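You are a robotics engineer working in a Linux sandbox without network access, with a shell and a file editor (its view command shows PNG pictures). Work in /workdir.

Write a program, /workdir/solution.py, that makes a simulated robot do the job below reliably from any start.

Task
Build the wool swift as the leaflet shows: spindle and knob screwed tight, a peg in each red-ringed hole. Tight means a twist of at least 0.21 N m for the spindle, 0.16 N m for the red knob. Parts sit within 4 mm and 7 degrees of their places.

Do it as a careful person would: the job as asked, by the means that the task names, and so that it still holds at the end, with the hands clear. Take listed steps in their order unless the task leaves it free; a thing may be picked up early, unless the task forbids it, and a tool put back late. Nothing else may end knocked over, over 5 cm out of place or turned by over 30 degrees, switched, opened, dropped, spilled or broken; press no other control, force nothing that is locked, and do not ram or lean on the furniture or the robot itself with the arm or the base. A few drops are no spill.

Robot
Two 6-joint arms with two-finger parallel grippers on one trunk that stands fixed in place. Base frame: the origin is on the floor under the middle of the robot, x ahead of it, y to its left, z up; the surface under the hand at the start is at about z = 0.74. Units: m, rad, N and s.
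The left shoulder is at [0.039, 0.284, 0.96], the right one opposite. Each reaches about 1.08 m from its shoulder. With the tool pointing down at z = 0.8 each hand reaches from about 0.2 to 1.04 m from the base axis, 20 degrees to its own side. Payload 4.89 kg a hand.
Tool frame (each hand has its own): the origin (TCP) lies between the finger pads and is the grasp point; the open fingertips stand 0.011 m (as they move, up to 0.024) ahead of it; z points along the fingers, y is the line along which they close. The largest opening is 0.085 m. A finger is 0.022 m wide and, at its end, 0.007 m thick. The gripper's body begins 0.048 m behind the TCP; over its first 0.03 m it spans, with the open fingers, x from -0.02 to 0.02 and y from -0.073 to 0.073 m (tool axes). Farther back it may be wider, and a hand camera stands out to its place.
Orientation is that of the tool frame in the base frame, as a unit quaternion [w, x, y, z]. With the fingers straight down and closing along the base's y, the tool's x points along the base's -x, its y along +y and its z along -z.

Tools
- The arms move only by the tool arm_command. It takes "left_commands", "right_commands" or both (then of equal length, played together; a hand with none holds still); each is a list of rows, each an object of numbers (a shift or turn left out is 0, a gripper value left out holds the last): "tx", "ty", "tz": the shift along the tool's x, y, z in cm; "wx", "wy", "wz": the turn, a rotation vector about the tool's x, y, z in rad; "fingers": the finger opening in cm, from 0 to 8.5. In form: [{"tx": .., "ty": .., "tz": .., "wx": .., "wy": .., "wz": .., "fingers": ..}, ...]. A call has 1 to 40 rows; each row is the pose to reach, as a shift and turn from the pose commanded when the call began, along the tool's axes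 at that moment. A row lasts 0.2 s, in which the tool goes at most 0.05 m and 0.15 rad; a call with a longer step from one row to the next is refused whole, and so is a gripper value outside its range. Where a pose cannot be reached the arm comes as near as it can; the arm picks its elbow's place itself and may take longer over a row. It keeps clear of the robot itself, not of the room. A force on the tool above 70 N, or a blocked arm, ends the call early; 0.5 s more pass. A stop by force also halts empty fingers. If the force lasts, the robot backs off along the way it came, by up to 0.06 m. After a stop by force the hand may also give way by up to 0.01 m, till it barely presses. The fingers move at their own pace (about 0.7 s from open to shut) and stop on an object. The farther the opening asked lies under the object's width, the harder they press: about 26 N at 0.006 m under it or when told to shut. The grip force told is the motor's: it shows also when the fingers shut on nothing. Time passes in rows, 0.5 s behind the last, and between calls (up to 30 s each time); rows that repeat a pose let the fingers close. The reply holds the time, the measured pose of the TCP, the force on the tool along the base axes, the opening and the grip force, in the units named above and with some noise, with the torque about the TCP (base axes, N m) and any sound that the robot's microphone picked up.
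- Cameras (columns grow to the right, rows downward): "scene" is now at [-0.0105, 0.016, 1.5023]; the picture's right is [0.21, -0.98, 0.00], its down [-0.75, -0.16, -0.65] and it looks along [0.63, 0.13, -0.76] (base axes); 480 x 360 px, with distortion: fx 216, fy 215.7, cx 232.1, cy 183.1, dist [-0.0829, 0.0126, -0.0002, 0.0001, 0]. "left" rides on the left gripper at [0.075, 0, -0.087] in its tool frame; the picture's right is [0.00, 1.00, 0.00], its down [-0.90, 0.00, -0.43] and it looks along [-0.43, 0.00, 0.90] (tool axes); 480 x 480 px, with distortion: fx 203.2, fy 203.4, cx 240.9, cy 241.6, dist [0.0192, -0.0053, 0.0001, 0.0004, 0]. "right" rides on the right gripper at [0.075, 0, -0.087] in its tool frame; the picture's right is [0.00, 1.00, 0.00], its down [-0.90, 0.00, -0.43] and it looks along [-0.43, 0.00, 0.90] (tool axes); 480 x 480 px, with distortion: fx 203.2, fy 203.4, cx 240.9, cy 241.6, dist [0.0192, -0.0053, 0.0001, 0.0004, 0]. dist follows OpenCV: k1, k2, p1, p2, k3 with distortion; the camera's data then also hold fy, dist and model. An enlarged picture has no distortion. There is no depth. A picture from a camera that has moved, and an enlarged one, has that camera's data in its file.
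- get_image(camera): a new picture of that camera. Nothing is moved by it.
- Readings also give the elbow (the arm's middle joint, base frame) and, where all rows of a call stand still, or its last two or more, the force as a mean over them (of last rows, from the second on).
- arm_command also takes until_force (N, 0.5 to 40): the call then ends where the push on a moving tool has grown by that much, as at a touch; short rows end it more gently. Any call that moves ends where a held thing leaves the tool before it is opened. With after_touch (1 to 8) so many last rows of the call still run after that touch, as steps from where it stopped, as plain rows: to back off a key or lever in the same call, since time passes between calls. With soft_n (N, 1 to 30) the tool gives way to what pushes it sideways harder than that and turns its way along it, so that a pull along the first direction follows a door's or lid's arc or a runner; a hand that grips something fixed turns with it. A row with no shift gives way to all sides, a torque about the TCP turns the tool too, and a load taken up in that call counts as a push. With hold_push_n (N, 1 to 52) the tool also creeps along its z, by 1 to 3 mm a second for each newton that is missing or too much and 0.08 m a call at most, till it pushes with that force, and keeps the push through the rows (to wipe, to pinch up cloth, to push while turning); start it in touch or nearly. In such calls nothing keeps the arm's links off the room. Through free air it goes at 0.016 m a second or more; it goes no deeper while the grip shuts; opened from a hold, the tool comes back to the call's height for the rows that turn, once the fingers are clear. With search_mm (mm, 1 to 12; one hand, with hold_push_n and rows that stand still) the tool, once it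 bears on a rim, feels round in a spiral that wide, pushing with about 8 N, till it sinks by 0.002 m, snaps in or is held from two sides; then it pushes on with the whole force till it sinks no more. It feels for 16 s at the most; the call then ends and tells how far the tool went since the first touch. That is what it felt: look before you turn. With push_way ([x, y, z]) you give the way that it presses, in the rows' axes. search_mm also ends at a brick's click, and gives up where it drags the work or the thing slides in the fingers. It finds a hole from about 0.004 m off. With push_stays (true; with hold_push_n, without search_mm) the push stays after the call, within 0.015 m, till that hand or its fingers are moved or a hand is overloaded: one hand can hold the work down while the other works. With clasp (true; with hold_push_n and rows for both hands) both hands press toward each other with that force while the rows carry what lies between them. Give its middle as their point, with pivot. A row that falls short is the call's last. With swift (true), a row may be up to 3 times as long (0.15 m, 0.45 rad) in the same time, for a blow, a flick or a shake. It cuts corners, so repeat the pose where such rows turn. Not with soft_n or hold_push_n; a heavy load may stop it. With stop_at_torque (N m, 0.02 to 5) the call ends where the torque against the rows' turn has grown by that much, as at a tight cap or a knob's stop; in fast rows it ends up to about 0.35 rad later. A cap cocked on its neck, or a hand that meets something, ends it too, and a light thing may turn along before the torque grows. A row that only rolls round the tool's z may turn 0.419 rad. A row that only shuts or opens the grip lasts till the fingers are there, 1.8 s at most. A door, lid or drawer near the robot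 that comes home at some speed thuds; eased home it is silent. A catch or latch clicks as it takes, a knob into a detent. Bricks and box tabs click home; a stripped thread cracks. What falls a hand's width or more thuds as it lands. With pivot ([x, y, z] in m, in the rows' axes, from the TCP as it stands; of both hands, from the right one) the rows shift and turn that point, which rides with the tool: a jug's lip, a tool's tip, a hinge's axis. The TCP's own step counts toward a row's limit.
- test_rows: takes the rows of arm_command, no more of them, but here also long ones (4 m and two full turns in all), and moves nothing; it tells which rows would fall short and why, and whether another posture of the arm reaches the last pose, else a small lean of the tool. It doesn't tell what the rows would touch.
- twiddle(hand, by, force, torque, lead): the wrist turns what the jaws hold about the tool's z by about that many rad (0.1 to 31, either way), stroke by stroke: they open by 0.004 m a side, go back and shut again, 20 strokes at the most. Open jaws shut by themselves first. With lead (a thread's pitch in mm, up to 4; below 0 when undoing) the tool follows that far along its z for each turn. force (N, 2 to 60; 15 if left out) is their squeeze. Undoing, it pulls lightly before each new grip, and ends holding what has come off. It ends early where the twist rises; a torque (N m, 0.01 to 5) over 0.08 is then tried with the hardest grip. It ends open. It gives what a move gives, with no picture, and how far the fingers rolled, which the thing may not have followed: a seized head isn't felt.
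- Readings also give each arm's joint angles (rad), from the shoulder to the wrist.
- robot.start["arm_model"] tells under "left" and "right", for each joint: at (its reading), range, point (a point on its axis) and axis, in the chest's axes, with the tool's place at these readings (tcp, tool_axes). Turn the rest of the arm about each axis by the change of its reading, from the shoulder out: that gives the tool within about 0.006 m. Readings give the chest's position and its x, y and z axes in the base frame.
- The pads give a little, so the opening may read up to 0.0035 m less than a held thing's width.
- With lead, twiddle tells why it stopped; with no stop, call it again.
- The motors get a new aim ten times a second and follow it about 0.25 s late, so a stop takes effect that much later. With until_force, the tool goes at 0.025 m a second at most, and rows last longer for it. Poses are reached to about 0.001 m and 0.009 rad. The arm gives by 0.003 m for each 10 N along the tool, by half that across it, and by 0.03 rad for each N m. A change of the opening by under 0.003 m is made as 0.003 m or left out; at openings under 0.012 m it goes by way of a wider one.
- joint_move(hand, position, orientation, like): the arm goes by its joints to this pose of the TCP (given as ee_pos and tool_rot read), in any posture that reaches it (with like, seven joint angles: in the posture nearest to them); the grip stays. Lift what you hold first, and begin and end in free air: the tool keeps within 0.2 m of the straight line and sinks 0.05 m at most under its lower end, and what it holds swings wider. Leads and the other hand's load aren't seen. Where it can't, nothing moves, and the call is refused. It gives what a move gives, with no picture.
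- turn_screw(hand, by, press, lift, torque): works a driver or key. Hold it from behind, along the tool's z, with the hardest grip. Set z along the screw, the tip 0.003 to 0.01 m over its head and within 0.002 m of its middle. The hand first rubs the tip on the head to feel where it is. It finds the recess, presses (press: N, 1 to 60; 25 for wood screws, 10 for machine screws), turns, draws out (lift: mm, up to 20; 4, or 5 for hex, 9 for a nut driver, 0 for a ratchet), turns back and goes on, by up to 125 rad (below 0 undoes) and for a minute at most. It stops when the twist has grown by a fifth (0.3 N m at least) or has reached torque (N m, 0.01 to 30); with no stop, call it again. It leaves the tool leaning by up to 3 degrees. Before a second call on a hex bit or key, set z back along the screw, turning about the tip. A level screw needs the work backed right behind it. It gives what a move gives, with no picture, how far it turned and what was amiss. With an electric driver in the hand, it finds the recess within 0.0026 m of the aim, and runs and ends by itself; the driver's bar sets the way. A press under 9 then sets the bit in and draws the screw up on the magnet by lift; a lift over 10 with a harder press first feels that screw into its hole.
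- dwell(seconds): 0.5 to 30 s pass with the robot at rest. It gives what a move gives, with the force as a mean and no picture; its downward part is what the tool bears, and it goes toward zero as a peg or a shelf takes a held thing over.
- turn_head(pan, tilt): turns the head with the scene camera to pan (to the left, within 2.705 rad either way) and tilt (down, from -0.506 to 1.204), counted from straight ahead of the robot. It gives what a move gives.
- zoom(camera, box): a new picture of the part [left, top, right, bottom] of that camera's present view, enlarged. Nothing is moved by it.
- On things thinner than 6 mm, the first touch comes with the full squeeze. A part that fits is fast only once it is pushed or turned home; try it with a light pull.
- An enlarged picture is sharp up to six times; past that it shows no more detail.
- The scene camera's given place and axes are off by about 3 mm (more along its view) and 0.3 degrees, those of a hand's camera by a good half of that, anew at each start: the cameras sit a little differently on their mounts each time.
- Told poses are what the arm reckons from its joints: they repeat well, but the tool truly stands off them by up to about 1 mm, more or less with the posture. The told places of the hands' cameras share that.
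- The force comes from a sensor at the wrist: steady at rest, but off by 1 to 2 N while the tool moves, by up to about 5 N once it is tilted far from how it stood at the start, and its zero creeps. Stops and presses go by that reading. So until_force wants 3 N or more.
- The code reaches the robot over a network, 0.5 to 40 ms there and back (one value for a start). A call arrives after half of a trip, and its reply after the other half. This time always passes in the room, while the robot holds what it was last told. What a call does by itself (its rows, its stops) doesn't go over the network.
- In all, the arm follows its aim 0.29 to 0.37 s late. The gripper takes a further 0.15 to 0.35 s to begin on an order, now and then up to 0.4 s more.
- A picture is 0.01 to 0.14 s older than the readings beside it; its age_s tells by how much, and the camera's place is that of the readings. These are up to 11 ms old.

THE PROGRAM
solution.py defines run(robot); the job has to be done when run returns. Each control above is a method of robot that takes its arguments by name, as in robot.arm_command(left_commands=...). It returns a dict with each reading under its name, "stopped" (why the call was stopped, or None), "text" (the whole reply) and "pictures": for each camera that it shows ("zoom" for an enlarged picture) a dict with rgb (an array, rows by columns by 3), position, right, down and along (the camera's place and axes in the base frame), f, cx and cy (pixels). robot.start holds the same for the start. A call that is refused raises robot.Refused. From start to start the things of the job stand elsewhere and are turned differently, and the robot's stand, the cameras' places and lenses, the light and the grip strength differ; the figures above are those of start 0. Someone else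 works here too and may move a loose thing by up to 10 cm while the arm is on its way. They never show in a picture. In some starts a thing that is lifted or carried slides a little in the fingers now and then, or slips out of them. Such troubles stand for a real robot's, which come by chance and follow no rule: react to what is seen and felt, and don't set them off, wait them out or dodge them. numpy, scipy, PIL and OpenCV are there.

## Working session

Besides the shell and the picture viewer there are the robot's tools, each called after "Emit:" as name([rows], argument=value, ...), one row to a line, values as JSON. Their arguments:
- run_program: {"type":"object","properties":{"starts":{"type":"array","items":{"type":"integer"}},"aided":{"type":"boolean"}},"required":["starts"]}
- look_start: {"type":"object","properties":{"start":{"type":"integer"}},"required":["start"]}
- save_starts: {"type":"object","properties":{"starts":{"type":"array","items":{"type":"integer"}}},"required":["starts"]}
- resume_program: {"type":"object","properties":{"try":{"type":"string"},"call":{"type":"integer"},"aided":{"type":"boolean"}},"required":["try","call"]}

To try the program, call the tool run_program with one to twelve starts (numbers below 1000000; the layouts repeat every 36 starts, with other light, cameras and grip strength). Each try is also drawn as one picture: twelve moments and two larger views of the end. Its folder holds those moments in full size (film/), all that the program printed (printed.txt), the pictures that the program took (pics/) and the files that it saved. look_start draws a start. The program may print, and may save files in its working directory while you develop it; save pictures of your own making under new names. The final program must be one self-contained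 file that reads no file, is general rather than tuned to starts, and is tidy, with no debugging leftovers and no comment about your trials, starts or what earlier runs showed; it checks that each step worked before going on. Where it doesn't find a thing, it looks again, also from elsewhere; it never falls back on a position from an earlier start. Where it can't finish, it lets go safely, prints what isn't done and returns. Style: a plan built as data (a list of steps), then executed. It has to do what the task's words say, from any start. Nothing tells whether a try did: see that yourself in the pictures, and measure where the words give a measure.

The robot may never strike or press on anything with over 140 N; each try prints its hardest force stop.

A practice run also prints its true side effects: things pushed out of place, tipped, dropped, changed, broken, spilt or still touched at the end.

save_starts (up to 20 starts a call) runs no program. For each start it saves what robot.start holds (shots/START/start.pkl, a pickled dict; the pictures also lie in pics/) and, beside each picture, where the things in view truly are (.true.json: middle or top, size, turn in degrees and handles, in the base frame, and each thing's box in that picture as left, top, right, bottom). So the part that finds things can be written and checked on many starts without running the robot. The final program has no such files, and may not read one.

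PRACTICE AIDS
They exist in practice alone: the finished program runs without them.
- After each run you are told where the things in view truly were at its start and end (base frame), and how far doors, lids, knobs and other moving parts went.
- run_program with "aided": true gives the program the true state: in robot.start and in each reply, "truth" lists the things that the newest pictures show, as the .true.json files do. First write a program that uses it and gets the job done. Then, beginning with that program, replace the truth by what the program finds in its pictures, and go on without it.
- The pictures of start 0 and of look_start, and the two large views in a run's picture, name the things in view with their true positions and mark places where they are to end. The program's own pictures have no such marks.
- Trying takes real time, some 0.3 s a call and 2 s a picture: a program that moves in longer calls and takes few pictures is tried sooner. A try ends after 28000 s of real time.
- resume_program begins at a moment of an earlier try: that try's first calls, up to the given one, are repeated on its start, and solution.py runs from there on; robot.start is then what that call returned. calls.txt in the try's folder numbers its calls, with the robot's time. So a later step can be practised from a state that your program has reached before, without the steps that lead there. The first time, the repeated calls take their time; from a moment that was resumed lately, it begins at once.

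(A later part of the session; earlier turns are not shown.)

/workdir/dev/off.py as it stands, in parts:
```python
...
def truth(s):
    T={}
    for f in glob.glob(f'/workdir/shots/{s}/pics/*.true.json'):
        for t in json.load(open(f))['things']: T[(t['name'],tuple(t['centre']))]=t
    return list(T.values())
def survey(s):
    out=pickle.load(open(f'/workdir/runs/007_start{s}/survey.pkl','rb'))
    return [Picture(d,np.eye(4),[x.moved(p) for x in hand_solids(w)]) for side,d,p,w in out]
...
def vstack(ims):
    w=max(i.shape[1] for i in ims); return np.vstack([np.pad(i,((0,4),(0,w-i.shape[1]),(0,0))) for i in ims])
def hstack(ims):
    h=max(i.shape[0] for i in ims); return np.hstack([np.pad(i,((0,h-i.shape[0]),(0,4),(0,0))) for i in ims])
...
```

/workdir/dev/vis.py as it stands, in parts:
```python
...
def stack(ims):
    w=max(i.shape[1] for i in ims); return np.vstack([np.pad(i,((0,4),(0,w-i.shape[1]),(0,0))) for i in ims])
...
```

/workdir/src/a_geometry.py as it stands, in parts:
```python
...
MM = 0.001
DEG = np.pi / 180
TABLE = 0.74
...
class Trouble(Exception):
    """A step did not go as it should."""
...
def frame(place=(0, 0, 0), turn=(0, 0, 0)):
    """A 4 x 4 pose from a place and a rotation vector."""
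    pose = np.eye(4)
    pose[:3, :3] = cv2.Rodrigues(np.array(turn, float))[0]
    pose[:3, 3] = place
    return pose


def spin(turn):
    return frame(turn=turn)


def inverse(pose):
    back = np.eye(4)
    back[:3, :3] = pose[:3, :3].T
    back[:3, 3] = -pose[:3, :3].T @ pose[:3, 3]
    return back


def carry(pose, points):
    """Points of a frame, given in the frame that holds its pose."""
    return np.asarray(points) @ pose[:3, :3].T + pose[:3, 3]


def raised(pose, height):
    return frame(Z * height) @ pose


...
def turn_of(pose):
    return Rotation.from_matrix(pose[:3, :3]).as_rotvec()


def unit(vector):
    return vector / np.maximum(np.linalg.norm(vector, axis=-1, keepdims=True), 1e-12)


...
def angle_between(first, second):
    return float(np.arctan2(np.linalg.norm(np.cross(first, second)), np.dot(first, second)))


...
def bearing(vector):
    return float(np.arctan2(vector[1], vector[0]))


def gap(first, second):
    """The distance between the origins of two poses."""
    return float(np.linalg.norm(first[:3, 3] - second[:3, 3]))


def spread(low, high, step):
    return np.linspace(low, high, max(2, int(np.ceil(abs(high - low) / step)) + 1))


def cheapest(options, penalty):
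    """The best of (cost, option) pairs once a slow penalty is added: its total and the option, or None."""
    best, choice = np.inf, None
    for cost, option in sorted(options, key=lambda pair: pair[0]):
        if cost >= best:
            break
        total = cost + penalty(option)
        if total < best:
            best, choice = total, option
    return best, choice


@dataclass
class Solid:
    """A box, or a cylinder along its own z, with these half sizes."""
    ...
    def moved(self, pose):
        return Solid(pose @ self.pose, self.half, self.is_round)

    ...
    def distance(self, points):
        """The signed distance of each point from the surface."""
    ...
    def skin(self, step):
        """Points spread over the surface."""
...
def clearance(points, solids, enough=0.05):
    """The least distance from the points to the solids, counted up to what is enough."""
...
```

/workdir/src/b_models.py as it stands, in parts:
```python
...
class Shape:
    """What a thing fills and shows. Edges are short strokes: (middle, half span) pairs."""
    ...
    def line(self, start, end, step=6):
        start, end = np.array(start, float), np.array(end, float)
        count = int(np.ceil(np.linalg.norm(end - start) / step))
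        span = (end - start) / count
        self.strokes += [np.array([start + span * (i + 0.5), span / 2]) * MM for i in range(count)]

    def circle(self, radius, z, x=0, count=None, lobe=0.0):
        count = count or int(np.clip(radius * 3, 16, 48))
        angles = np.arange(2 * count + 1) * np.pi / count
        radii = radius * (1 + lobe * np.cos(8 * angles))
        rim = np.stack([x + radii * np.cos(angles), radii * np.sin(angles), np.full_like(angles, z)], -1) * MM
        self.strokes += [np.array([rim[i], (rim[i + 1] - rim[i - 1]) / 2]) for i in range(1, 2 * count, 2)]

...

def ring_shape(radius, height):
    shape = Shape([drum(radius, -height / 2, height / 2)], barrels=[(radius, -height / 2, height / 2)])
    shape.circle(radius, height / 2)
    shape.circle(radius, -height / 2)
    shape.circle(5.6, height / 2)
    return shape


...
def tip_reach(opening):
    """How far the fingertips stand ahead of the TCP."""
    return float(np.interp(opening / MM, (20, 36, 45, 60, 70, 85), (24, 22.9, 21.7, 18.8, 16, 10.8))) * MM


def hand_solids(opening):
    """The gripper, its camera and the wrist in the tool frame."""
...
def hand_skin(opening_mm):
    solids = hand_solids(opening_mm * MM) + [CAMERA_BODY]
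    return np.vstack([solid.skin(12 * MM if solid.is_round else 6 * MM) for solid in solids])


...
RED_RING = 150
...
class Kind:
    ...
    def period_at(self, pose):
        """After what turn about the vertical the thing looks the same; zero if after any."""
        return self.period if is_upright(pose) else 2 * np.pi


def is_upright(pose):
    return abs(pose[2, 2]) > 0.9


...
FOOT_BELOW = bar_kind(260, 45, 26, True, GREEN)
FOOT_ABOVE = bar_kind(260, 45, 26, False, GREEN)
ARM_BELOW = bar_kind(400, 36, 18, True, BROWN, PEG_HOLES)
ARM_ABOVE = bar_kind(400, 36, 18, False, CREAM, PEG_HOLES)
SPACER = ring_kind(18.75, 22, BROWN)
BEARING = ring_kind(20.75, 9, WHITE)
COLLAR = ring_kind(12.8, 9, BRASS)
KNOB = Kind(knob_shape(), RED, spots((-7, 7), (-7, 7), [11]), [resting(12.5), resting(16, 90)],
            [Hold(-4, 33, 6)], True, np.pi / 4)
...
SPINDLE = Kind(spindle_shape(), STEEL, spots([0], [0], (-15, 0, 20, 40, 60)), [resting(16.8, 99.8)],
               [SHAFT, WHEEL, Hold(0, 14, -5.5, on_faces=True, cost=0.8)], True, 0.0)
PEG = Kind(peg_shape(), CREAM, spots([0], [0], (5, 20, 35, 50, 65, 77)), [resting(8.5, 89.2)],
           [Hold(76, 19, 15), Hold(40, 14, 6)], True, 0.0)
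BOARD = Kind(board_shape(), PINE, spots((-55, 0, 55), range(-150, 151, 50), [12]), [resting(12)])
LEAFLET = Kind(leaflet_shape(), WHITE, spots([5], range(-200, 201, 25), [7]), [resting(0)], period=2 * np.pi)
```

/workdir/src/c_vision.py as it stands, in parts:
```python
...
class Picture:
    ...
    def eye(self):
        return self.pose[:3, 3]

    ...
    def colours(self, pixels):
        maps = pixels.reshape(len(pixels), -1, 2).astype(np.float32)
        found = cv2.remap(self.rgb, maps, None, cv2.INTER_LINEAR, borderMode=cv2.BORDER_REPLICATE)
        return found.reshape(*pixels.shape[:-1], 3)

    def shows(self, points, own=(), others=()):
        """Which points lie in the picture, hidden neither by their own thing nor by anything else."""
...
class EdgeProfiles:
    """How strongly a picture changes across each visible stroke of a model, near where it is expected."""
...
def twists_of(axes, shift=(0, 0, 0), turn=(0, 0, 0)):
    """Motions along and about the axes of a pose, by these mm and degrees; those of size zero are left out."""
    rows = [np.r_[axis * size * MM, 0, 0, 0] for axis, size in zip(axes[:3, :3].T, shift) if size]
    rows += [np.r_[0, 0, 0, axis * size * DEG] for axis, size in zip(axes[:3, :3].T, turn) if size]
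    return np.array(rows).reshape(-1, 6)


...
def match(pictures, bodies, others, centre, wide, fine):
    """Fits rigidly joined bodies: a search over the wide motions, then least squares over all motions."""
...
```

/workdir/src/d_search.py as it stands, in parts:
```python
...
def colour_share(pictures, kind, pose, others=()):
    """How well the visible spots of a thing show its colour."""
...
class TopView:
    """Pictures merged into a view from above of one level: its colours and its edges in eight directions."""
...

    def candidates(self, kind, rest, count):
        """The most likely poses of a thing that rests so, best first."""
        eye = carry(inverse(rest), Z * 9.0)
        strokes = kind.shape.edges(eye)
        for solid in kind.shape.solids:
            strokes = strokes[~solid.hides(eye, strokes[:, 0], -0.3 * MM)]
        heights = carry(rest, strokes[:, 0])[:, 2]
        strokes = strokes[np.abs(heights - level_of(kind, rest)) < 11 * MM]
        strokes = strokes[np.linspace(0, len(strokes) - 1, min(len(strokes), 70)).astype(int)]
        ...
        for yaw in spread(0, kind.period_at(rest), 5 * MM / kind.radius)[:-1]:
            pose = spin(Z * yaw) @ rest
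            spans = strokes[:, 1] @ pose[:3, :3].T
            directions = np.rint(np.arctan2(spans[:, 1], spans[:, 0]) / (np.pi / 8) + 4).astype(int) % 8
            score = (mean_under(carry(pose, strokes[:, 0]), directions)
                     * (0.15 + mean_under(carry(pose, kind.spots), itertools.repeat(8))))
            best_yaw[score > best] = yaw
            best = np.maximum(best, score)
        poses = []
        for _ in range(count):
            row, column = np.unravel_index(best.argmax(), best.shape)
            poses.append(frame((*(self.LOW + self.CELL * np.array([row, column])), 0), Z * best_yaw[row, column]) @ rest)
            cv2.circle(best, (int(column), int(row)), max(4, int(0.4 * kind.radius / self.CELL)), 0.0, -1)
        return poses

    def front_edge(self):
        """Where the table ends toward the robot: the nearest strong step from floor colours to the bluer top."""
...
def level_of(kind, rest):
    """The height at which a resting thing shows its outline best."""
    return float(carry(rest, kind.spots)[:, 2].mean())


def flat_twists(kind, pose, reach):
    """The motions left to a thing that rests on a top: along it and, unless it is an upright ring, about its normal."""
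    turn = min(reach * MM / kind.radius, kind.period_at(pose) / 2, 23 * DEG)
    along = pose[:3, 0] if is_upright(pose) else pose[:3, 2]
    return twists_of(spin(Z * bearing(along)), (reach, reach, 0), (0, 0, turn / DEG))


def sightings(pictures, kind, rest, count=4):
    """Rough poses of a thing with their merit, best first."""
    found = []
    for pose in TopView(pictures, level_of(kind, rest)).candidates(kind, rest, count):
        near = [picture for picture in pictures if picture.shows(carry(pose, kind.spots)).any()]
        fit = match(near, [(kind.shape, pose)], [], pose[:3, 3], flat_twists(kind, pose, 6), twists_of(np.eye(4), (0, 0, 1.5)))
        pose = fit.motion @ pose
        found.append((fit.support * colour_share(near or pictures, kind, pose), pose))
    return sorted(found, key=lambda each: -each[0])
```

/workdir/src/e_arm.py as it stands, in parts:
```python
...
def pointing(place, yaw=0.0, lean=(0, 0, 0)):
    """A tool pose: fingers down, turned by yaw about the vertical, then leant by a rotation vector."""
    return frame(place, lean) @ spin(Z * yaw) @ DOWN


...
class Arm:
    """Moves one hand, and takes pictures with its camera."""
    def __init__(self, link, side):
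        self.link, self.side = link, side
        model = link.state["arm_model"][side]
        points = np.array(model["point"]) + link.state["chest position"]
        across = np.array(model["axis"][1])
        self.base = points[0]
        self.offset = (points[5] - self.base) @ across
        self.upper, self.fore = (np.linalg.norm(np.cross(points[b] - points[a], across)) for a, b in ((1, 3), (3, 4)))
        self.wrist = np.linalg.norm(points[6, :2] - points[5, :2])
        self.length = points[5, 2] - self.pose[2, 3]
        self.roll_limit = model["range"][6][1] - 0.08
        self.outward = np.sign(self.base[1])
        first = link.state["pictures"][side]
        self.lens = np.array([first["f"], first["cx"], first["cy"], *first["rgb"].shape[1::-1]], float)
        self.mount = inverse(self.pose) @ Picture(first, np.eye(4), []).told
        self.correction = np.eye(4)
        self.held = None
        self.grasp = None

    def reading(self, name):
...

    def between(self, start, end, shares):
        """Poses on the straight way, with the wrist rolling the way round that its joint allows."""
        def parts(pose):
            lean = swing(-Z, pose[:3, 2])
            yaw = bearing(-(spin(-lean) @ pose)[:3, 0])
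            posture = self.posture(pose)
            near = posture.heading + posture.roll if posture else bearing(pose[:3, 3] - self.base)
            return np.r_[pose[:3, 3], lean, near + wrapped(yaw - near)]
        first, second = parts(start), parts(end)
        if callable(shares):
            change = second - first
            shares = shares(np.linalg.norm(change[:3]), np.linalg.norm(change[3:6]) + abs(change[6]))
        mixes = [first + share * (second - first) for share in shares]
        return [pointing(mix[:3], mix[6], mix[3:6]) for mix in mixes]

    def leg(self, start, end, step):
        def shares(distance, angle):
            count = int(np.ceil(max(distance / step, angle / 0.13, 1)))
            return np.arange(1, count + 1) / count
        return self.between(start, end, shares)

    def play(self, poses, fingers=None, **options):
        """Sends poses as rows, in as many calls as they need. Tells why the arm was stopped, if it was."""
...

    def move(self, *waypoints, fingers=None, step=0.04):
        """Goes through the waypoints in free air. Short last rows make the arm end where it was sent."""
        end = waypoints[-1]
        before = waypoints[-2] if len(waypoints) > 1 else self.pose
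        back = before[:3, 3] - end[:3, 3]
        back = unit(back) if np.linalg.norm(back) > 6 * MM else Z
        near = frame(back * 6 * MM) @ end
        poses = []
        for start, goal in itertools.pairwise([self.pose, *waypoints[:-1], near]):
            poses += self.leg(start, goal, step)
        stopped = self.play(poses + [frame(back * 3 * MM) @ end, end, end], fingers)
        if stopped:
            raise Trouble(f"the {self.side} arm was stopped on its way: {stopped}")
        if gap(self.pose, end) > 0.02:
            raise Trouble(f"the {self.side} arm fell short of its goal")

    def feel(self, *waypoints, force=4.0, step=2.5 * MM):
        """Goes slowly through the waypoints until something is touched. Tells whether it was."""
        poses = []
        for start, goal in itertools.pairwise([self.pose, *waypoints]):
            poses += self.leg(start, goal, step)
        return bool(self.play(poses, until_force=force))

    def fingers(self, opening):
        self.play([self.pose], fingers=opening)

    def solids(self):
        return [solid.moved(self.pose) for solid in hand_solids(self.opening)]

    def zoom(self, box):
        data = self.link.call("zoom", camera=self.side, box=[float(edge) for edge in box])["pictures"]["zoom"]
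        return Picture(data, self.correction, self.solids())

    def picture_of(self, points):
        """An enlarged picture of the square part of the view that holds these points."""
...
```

```bash
cd /workdir; python3 - <<'E'
p='src/a_geometry.py'; s=open(p).read()
a=s.index('def cheapest'); b=s.index('@dataclass\nclass Solid:')
s=s[:a]+'''def crowding(distance, least, enough):
    """Zero with enough room, rising to one at the least that will do, and infinite below that."""
    return np.inf if distance < least else max(0.0, (enough - distance) / (enough - least))


def cheapest(options, judge, patience=np.inf):
    """The best of (cost, option) pairs. A slow judge turns an option into (further cost, result)."""
    best, choice = np.inf, None
    for cost, option in sorted(options, key=lambda pair: pair[0]):
        if cost >= best or patience <= 0:
            break
        further, result = judge(option)
        patience -= np.isfinite(further)
        if cost + further < best:
            best, choice = cost + further, result
    return best, choice


'''+s[b:]
open(p,'w').write(s)

p='src/b_models.py'; s=open(p).read()
s=s.replace('''def ring_shape(''','''def notch_shape():
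    """The two edges that show on top of a foot only if its notch is up."""
    shape = Shape([])
    for x in (-23.5, 23.5):
        shape.line((x, -19, 12.3), (x, 19, 12.3), step=9)
    return shape


def ring_shape(''')
open(p,'w').write(s)

p='src/d_search.py'; s=open(p).read()
s=s.replace('''    def candidates(self, kind, rest, count):''','''    def candidates(self, kind, rest):''')
s=s.replace('''        poses = []
        for _ in range(count):
            row, column = np.unravel_index(best.argmax(), best.shape)
            poses.append(frame((*(self.LOW + self.CELL * np.array([row, column])), 0), Z * best_yaw[row, column]) @ rest)
            cv2.circle(best, (int(column), int(row)), max(4, int(0.4 * kind.radius / self.CELL)), 0.0, -1)
        return poses
''','''        for _ in range(40):
            row, column = np.unravel_index(best.argmax(), best.shape)
            yield frame((*(self.LOW + self.CELL * np.array([row, column])), 0), Z * best_yaw[row, column]) @ rest
            cv2.circle(best, (int(column), int(row)), max(4, int(0.3 * kind.radius / self.CELL)), 0.0, -1)
''')
a=s.index('def sightings(')
s=s[:a]+'''def looks_right(pictures, kind, pose, others=()):
    """How well the pictures show a thing's colour at this pose, from 0 to 1; the feet are told apart by the notch."""
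    share = colour_share(pictures, kind, pose, others)
    if kind is FOOT_BELOW or kind is FOOT_ABOVE:
        views = [EdgeProfiles(picture, [(notch_shape(), pose)], others, 2 * MM) for picture in pictures]
        edges = np.hstack([view.strength.max(1) for view in views])
        if len(edges) > 3 and (np.median(edges) > 0.028) != (kind is FOOT_BELOW):
            return 0.0
    return share


def refit(pictures, kind, pose, reach, others=()):
    """The merit and the pose of a resting thing, fitted within so many mm of a guess."""
    near = [picture for picture in pictures if picture.shows(carry(pose, kind.spots)).any()]
    if not near:
        return 0.0, pose
    found = match(near, [(kind.shape, pose)], others, pose[:3, 3], flat_twists(kind, pose, reach), HEIGHT_PLAY)
    fitted = found.motion @ pose
    return found.support * looks_right(near, kind, fitted, others), raised(fitted, pose[2, 3] - fitted[2, 3])


def sightings(pictures, kind, rest, allowed, count=4):
    """Rough poses of a thing that rests so, as (merit, pose) pairs."""
    guesses = filter(allowed, TopView(pictures, level_of(kind, rest)).candidates(kind, rest))
    return [refit(pictures, kind, pose, 6) for pose in itertools.islice(guesses, count)]


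HEIGHT_PLAY = twists_of(np.eye(4), (0, 0, 0.5))
'''
open(p,'w').write(s)

p='src/e_arm.py'; s=open(p).read()
s=s.replace('''    def between(self''','''    def strain(self, pose):
        """How awkward a tool pose is; infinite if it, or the place just above it, is out of reach."""
        lean = angle_between(pose[:3, 2], -Z)
        posture = lean < 58 * DEG and self.posture(raised(pose, 0.05)) and self.posture(pose)
        if not posture:
            return np.inf
        return lean / (30 * DEG) + crowding(posture.spare, 2 * MM, 0.06) + 0.1 * abs(posture.roll) - posture.spare + 0.7

    def within_reach(self, pose):
        """The pose, drawn toward the arm's base as far as is needed to reach it."""
        inward = unit((self.base - pose[:3, 3]) * (1, 1, 0))
        return next((drawn for step in range(15) if self.posture(drawn := frame(inward * step * 0.01) @ pose)), pose)

    def between(self''')
a=s.index('    def move(self'); b=s.index('    def feel(self')
s=s[:a]+'''    def move(self, *waypoints, fingers=None, step=0.04):
        """Goes through the waypoints in free air. Short last rows make the arm end where it was sent."""
        end = waypoints[-1]
        before = waypoints[-2] if len(waypoints) > 1 else self.pose
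        back = before[:3, 3] - end[:3, 3]
        back = unit(back) if np.linalg.norm(back) > 6 * MM else Z
        poses = []
        for start, goal in itertools.pairwise([self.pose, *waypoints[:-1], frame(back * 6 * MM) @ end]):
            poses += self.leg(start, goal, step) + [goal]
        stopped = self.play(poses[:-1] + [frame(back * 3 * MM) @ end, end, end], fingers)
        if stopped:
            raise Trouble(f"the {self.side} arm was stopped on its way: {stopped}")
        if gap(self.pose, end) > 0.02:
            raise Trouble(f"the {self.side} arm fell short of its goal")

    def settle(self, goal):
        """Goes to a goal nearby as exactly as the arm can."""
        for _ in range(3):
            self.move(goal)
            error = inverse(goal) @ self.pose
            if np.linalg.norm(error[:2, 3]) < 0.5 * MM and np.linalg.norm(turn_of(error)) < 0.005:
                break

'''+s[b:]
s=s.replace('''    def solids(self):
        return [solid.moved(self.pose) for solid in hand_solids(self.opening)]
''','''    def solids(self):
        return [solid.moved(self.pose) for solid in hand_solids(self.opening)]

    @property
    def load(self):
        """The pose of the held part."""
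        return self.pose @ self.grasp
''')
s=s.replace('''        self.held = None
        self.grasp = None
''','''        self.held = self.grasp = None
        self.width = 0.0
''')
open(p,'w').write(s)
E
cat > src/f_bench.py <<'E'


# ---------------------------------------------------------------- what stands where

@dataclass(eq=False)
class Part:
    name: str
    kind: Kind
    pose: np.ndarray = None
    built: bool = False

    def solids(self):
        return [solid.moved(self.pose) for solid in self.kind.shape.solids]


ON_TABLE = {"parts board": BOARD, "lower foot": FOOT_BELOW, "upper foot": FOOT_ABOVE, "dark arm": ARM_BELOW,
            "pale arm": ARM_ABOVE, "spindle": SPINDLE, "leaflet": LEAFLET}
# The board's kit, with the place of each part's origin on the board in mm.
ON_BOARD = {"spacer": (SPACER, (32, -45, 23)), "bearing ring": (BEARING, (-30, -75, 16.5)),
            "collar": (COLLAR, (32, -125, 16.5)), "knob": (KNOB, (35, 20, 24.5)),
            "peg 1": (PEG, (30, 80, 12)), "peg 2": (PEG, (-30, 80, 12)),
            "peg 3": (PEG, (30, 135, 12)), "peg 4": (PEG, (-30, 135, 12))}
TABLE_TOP = Solid(frame((0.8, 0.2, TABLE - 0.1)), np.array([0.6, 1.2, 0.1]))
SIGHTED = 0.35


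class Bench:
    """The things on the table as last seen, and the room between them."""

    def __init__(self):
        self.parts = {name: Part(name, kind) for name, kind in ON_TABLE.items()}
        self.parts.update({name: Part(name, kind) for name, (kind, _) in ON_BOARD.items()})
        self.front = None

    def __getitem__(self, name):
        return self.parts[name]

    def solids(self, *but):
        return [solid for part in self.parts.values() if part.pose is not None and part not in but
                for solid in part.solids()]

    def may_rest(self, part, pose):
        """Whether a thing can be there: not inside another one, and the leaflet at the back, facing the robot."""
        if part.kind is LEAFLET:
            return pose[0, 3] > 0.7 and pose[0, 0] > 0.85
        others = self.solids(part, self["leaflet"], *self.carried_by(part))
        depths = [solid.distance(carry(pose, part.kind.spots)).min() for solid in others]
        return min(depths, default=1) > 1.5 * MM or np.mean(np.array(depths) < 1.5 * MM) == 0

    def carried_by(self, part):
        if part.kind is BOARD:
            return [self[name] for name in ON_BOARD]
        return [other for other in self.parts.values() if other.built and part.built]

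    def spot(self, pictures, part, levels=(TABLE,)):
        """Poses at which the pictures may show a part, the most likely first."""
        found = [each for level in levels for rest in part.kind.rests
                 for each in sightings(pictures, part.kind, raised(rest, level), lambda pose: self.may_rest(part, pose))]
        return [pose for merit, pose in sorted(found, key=lambda each: -each[0]) if merit > SIGHTED]

    def read_survey(self, pictures):
        """Notes the things that have not been seen yet. Tells the names of those still missing."""
        self.front = self.front or TopView(pictures, TABLE).front_edge()
        for name in ON_TABLE:
            part = self[name]
            if part.pose is None:
                part.pose = next(iter(self.spot(pictures, part)), None)
                if part.kind is BOARD and part.pose is not None:
                    self.stock_board(pictures)
        return [name for name in ON_TABLE if self[name].pose is None and name != "leaflet"]

    def stock_board(self, pictures):
        """Expects the kit at its places on the board, whichever way round the board shows its colours."""
        def kit(board):
            return {name: board @ frame(np.array(place) * MM) for name, (_, place) in ON_BOARD.items()}
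        board = self["parts board"]
        board.pose = max(board.pose, board.pose @ spin(Z * np.pi), key=lambda pose: sum(
            colour_share(pictures, self[name].kind, place) for name, place in kit(pose).items()))
        for name, pose in kit(board.pose).items():
            self[name].pose = pose

    def room(self, arm, pose, opening, solids):
        """The least distance from the arm at a tool pose to the solids and the table; negative if out of reach."""
        posture = arm.posture(pose)
        if posture is None:
            return -1.0
        solids = solids + [TABLE_TOP]
        least = clearance(carry(pose, hand_skin(round(opening / MM))), solids)
        for (start, end), radius in zip(itertools.pairwise(posture.joints), (0.055, 0.06, 0.085)):
            least = min(least, clearance(np.linspace(start, end, 8), solids, radius + least) - radius)
        return least

    def squeeze(self, arm, tool, opening, solids):
        """How tight it is for the open hand to come down to a tool pose. The tips may end close above a top."""
        if self.room(arm, tool, opening, solids) < 0.5 * MM:
            return np.inf
        rooms = (self.room(arm, raised(tool, height * MM), opening, solids) for height in (9, 28, 50))
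        return 2 * crowding(min(rooms), 2.5 * MM, 10 * MM)

    def choose_site(self, left, right):
        """A pose for the lower foot that leaves room for the whole swift, in reach of both hands."""
        lower, upper, pale = self["lower foot"], self["upper foot"], self["pale arm"]
        others = self.solids(lower, upper)
        tall = [solid for name in (*ON_BOARD, "leaflet") if self[name].pose is not None for solid in self[name].solids()]
        foot = FOOT_BELOW.shape.skin[::7]
        cross = np.vstack([foot, carry(spin(Z * np.pi / 2), foot)])
        spokes = [spin(Z * angle * DEG)[:3, 0] for angle in (45, 135, 225, 315)]
        swift = np.array([spoke * length + Z * 0.02 for spoke in spokes for length in np.linspace(0.05, 0.2, 8)])

        def judge(site):
            feet, arms = carry(site, cross), carry(site, swift)
            cost = crowding(feet[:, 0].min() - self.front, 0.012, 0.035)
            cost += crowding(clearance(feet, others, 0.06), 0.018, 0.06)
            cost += crowding(clearance(carry(site, foot), upper.solids(), 0.05), 0.018, 0.05)
            cost += crowding(clearance(arms, tall, 0.12), 0.06, 0.12)
            cost += crowding(np.linalg.norm((arms - pale.pose[:3, 3])[:, :2], axis=-1).min(), 0.08, 0.14)
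            reaches = [(left, site[:3, 3])] + [(right, carry(site, spoke * RED_RING * MM)) for spoke in spokes]
            for arm, place in reaches if np.isfinite(cost) else ():
                posture = arm.posture(pointing(place + Z * 0.2, bearing(place - arm.base)))
                cost += crowding(posture.spare if posture else -1, 0.01, 0.08)
            return cost, site

        places = itertools.product(spread(self.front + 0.12, 0.72, 0.02), spread(-0.15, 0.45, 0.02), range(0, 180, 15))
        options = [(np.hypot(x - 0.52, y - 0.12) / 0.12 + 0.1 * abs(np.cos(2 * yaw * DEG)),
                    frame((x, y, TABLE), Z * yaw * DEG) @ FOOT_BELOW.rests[0]) for x, y, yaw in places]
        site = cheapest(options, judge)[1]
        if site is None:
            raise Trouble("there is no room on the table to build the swift")
        return site

    def free_places(self, part, near, rests):
        """(cost, pose) pairs for setting a part down on the table, the nearer to a place the cheaper."""
        places = itertools.product(spread(self.front + 0.07, 0.8, 0.05), spread(-0.25, 0.6, 0.05), rests)
        return [(np.hypot(x - near[0], y - near[1]) / 0.15, frame((x, y, TABLE), Z * yaw) @ rest)
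                for x, y, rest in places for yaw in spread(0, part.kind.period_at(rest), 30 * DEG)[:-1]]

    def lying_cost(self, part, pose):
        points = carry(pose, part.kind.shape.skin[::3])
        return (crowding(points[:, 0].min() - self.front, 0.03, 0.08)
                + crowding(clearance(points, self.solids(part), 0.07), 0.025, 0.07))
E
cat > src/g_grips.py <<'E'


# ---------------------------------------------------------------- choosing grips

TIP_GAP = 1.5 * MM
TILTS = np.array([0, 12, -12, 24, -24, 36, -36, 46, -46, 53, -53]) * DEG


@dataclass
class Move:
    """One pick and place: the arm, its tool pose at the pick, the part's width there, the opening, and where to."""
    arm: Arm
    tool: np.ndarray
    width: float
    opening: float
    goal: np.ndarray
    is_last: bool = True


def tool_at(point, closing, tilt, hold, floor):
    """The tool pose that holds a point from above, tilted about the closing direction, with the tips above a floor."""
    fingers = carry(spin(closing * tilt), unit(closing * closing[2] - Z))
    sideways = np.cross(closing, fingers)
    spare = point[2] - floor - TIP_GAP - 11 * MM * abs(sideways[2])
    depth = min(hold.depth * MM, spare / -fingers[2])
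    if depth < min(hold.depth * MM, 0):
        return None
    tool = frame(point + fingers * (depth - tip_reach(hold.width * MM)))
    tool[:3, :3] = np.stack([sideways, closing, fingers], -1)
    return tool


def level_directions(step=15):
    return [spin(Z * angle * DEG)[:3, 0] for angle in range(0, 360, step)]


def grips(kind, pose):
    """(hold, tool pose) pairs for a part at this pose. A bar is held beside its middle, which the camera then sees."""
    floor = carry(pose, kind.shape.skin)[:, 2].min()
    for hold in kind.holds:
        if kind.is_round and is_upright(pose):
            closings = [] if hold.on_faces else level_directions()
        else:
            across = unit(np.cross(Z, pose[:3, 2])) if kind.is_round else pose[:3, 1]
            closings = [side * (pose[:3, 2] if hold.on_faces else across) for side in (1, -1)]
        for closing, tilt in itertools.product(closings, TILTS):
            point = carry(pose, Z * hold.height * MM) + np.cross(closing, Z) * hold.aside * MM
            tool = tool_at(point, closing, tilt, hold, floor)
            if tool is not None:
                yield hold, tool


def alike(kind, pose):
    """The poses in which a part fills the same place."""
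    return [pose @ spin(Z * angle * DEG) for angle in range(0, 360, 15 if kind.is_round else 180)]


class Planner:
    """Finds the arm and the grip that can take a part to a goal."""

    def __init__(self, bench, arms):
        self.bench, self.arms = bench, arms

    def best_goal(self, arm, part, tool_in_part, opening, goals, lean=np.inf):
        """The cost and the goal at which a grip is easiest to let go of."""
        others = self.bench.solids(part)
        tools = [(goal @ tool_in_part, goal) for goal in goals]
        options = [(arm.strain(tool), (tool, goal)) for tool, goal in tools if angle_between(tool[:3, 2], -Z) < lean]
        return cheapest(options, lambda option: (self.bench.squeeze(arm, option[0], opening, others), option[1]), 6)

    def direct(self, part, pose, goals, lean=np.inf):
        """The cost and the move that takes a part from a pose to a goal in one go."""
        others = self.bench.solids(part)
        own = [solid.moved(pose) for solid in part.kind.shape.solids]

        def judge(option):
            arm, hold, tool, opening = option
            if clearance(carry(tool, hand_skin(round(hold.width + 2))), own) < 0.3 * MM:
                return np.inf, None
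            cost = self.bench.squeeze(arm, tool, opening, others)
            if np.isinf(cost):
                return cost, None
            further, goal = self.best_goal(arm, part, inverse(pose) @ tool, opening, goals, lean)
            return cost + further, Move(arm, tool, hold.width * MM, opening, goal)

        options = []
        for (hold, tool), arm in itertools.product(grips(part.kind, pose), self.arms):
            if min(angle_between((goal @ inverse(pose) @ tool)[:3, 2], -Z) for goal in goals[:2]) < min(lean, 58 * DEG):
                cost = hold.cost + arm.strain(tool) + 0.1 * angle_between(tool[:3, 0], arm.pose[:3, 0])
                options += [(cost + extra, (arm, hold, tool, (hold.width + gape) * MM)) for gape, extra in ((16, 0), (9, 0.8))]
        return cheapest(options, judge, 14)

    def by_way_of_table(self, part, goals, lean):
        """The move that sets a part down where and how it can then be taken to a goal."""
        def judge(place):
            cost = self.bench.lying_cost(part, place)
            cost += self.direct(part, place, goals, lean)[0] if np.isfinite(cost) else 0
            if np.isinf(cost):
                return cost, None
            further, move = self.direct(part, part.pose, self.same_rest(part, place))
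            return cost + further, move

        near = (part.pose[:3, 3] + goals[0][:3, 3]) / 2
        move = cheapest(self.bench.free_places(part, near, part.kind.rests), judge, 6)[1]
        if move:
            move.is_last = False
        return move

    @staticmethod
    def same_rest(part, place):
        """The goals that leave a part resting at this place. One that already lies so keeps its side up."""
        if part.kind.is_round and not is_upright(place) and not is_upright(part.pose):
            return [frame(place[:3, 3], Z * (bearing(place[:3, 2]) - bearing(part.pose[:3, 2])))
                    @ frame(-part.pose[:3, 3]) @ part.pose]
        return alike(part.kind, place)

    def plan(self, part, goals, lean=np.inf):
        move = self.direct(part, part.pose, goals, lean)[1] or self.by_way_of_table(part, goals, lean)
        if move is None:
            raise Trouble(f"no grip reaches the {part.name}")
        return move
E
cat > dev/fake.py <<'E'
from off import *
class FakeLink:
    def __init__(s,n): s.state=pickle.load(open(f'/workdir/shots/{n}/start.pkl','rb'))
def arms_of(n):
    l=FakeLink(n); return [Arm(l,x) for x in('left','right')]
NAMES={'parts board':'parts board','lower foot':'lower foot','upper foot':'upper foot','dark arm':'dark arm','pale arm':'pale arm','spindle':'spindle','spacer':'wooden spacer','bearing ring':'bearing ring','collar':'brass collar','knob':'red knob'}
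def desc(m):
    t=m.tool; 
    return f"{m.arm.side[0]} w{m.width*1000:.0f}/{m.opening*1000:.0f} lean{angle_between(t[:3,2],-Z)/DEG:.0f}"+('' if m.is_last else f' VIA {np.round(m.goal[:2,3],2)}')
E
cat > dev/m10.py <<'E'
from fake import *
for s in map(int,sys.argv[1:]):
    pics=survey(s); T={t['name']:t for t in truth(s)}
    b=Bench(); t0=time.time(); miss=b.read_survey(pics); t1=time.time()
    err={n:np.linalg.norm(((carry(b[n].pose,Z*0.025) if n=='spindle' else b[n].pose[:3,3])-T[m]['centre'])[:2])*1000 for n,m in NAMES.items() if m in T and b[n].pose is not None}
    L,R=arms_of(s); site=b.choose_site(L,R); t2=time.time()
    lf=b['leaflet'].pose
    print(s,'miss',miss,'worst',max(err,key=err.get),round(max(err.values())),'leaflet',None if lf is None else (np.round(lf[:2,3],2),round(bearing(lf[:3,0])/DEG)),'front',round(b.front,3),'site',np.round(site[:2,3],2),round(bearing(site[:3,0])/DEG),f'{t1-t0:.0f}s {t2-t1:.1f}s')
    pickle.dump(({n:p.pose for n,p in b.parts.items()},b.front,site),open(f'/tmp/b{s}.pkl','wb'))
E
cd dev; python3 m10.py 1 2 3 4 5 6 8 10 12 14 16 17
```

```text
1 miss [] worst spindle 3 leaflet (array([ 0.97, -0.05]), -1) front 0.36 site [0.5  0.13] 135 13s 0.6s
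2 miss [] worst lower foot 2 leaflet (array([ 0.96, -0.23]), -3) front 0.357 site [0.51 0.11] 45 13s 0.1s
3 miss [] worst lower foot 3 leaflet (array([ 0.97, -0.1 ]), 0) front 0.309 site [0.49 0.11] 45 13s 0.1s
4 miss [] worst spindle 19 leaflet (array([ 0.97, -0.11]), 0) front 0.306 site [0.43 0.13] 45 13s 4.8s
5 miss [] worst lower foot 3 leaflet (array([ 1.01, -0.09]), -2) front 0.357 site [0.51 0.11] 45 13s 0.1s
6 miss [] worst spacer 4 leaflet (array([ 0.95, -0.05]), -1) front 0.354 site [0.51 0.09] 120 13s 0.2s
8 miss [] worst lower foot 3 leaflet (array([ 0.88, -0.2 ]), 6) front 0.285 site [0.44 0.13] 120 13s 0.8s
10 miss [] worst dark arm 3 leaflet (array([ 1.01, -0.06]), 0) front 0.354 site [0.49 0.11] 45 13s 0.3s
12 miss [] worst spindle 7 leaflet (array([ 1.06, -0.  ]), -5) front 0.405 site [0.52 0.15] 45 12s 4.3s
14 miss [] worst upper foot 5 leaflet (array([ 0.91, -0.09]), 2) front 0.285 site [0.42 0.15] 45 12s 1.1s
16 miss [] worst pale arm 3 leaflet (array([ 0.97, -0.12]), 0) front 0.306 site [0.47 0.17] 30 12s 1.7s
17 miss [] worst pale arm 5 leaflet (array([ 0.85, -0.14]), -3) front 0.309 site [0.43 0.17] 45 13s 6.0s
```

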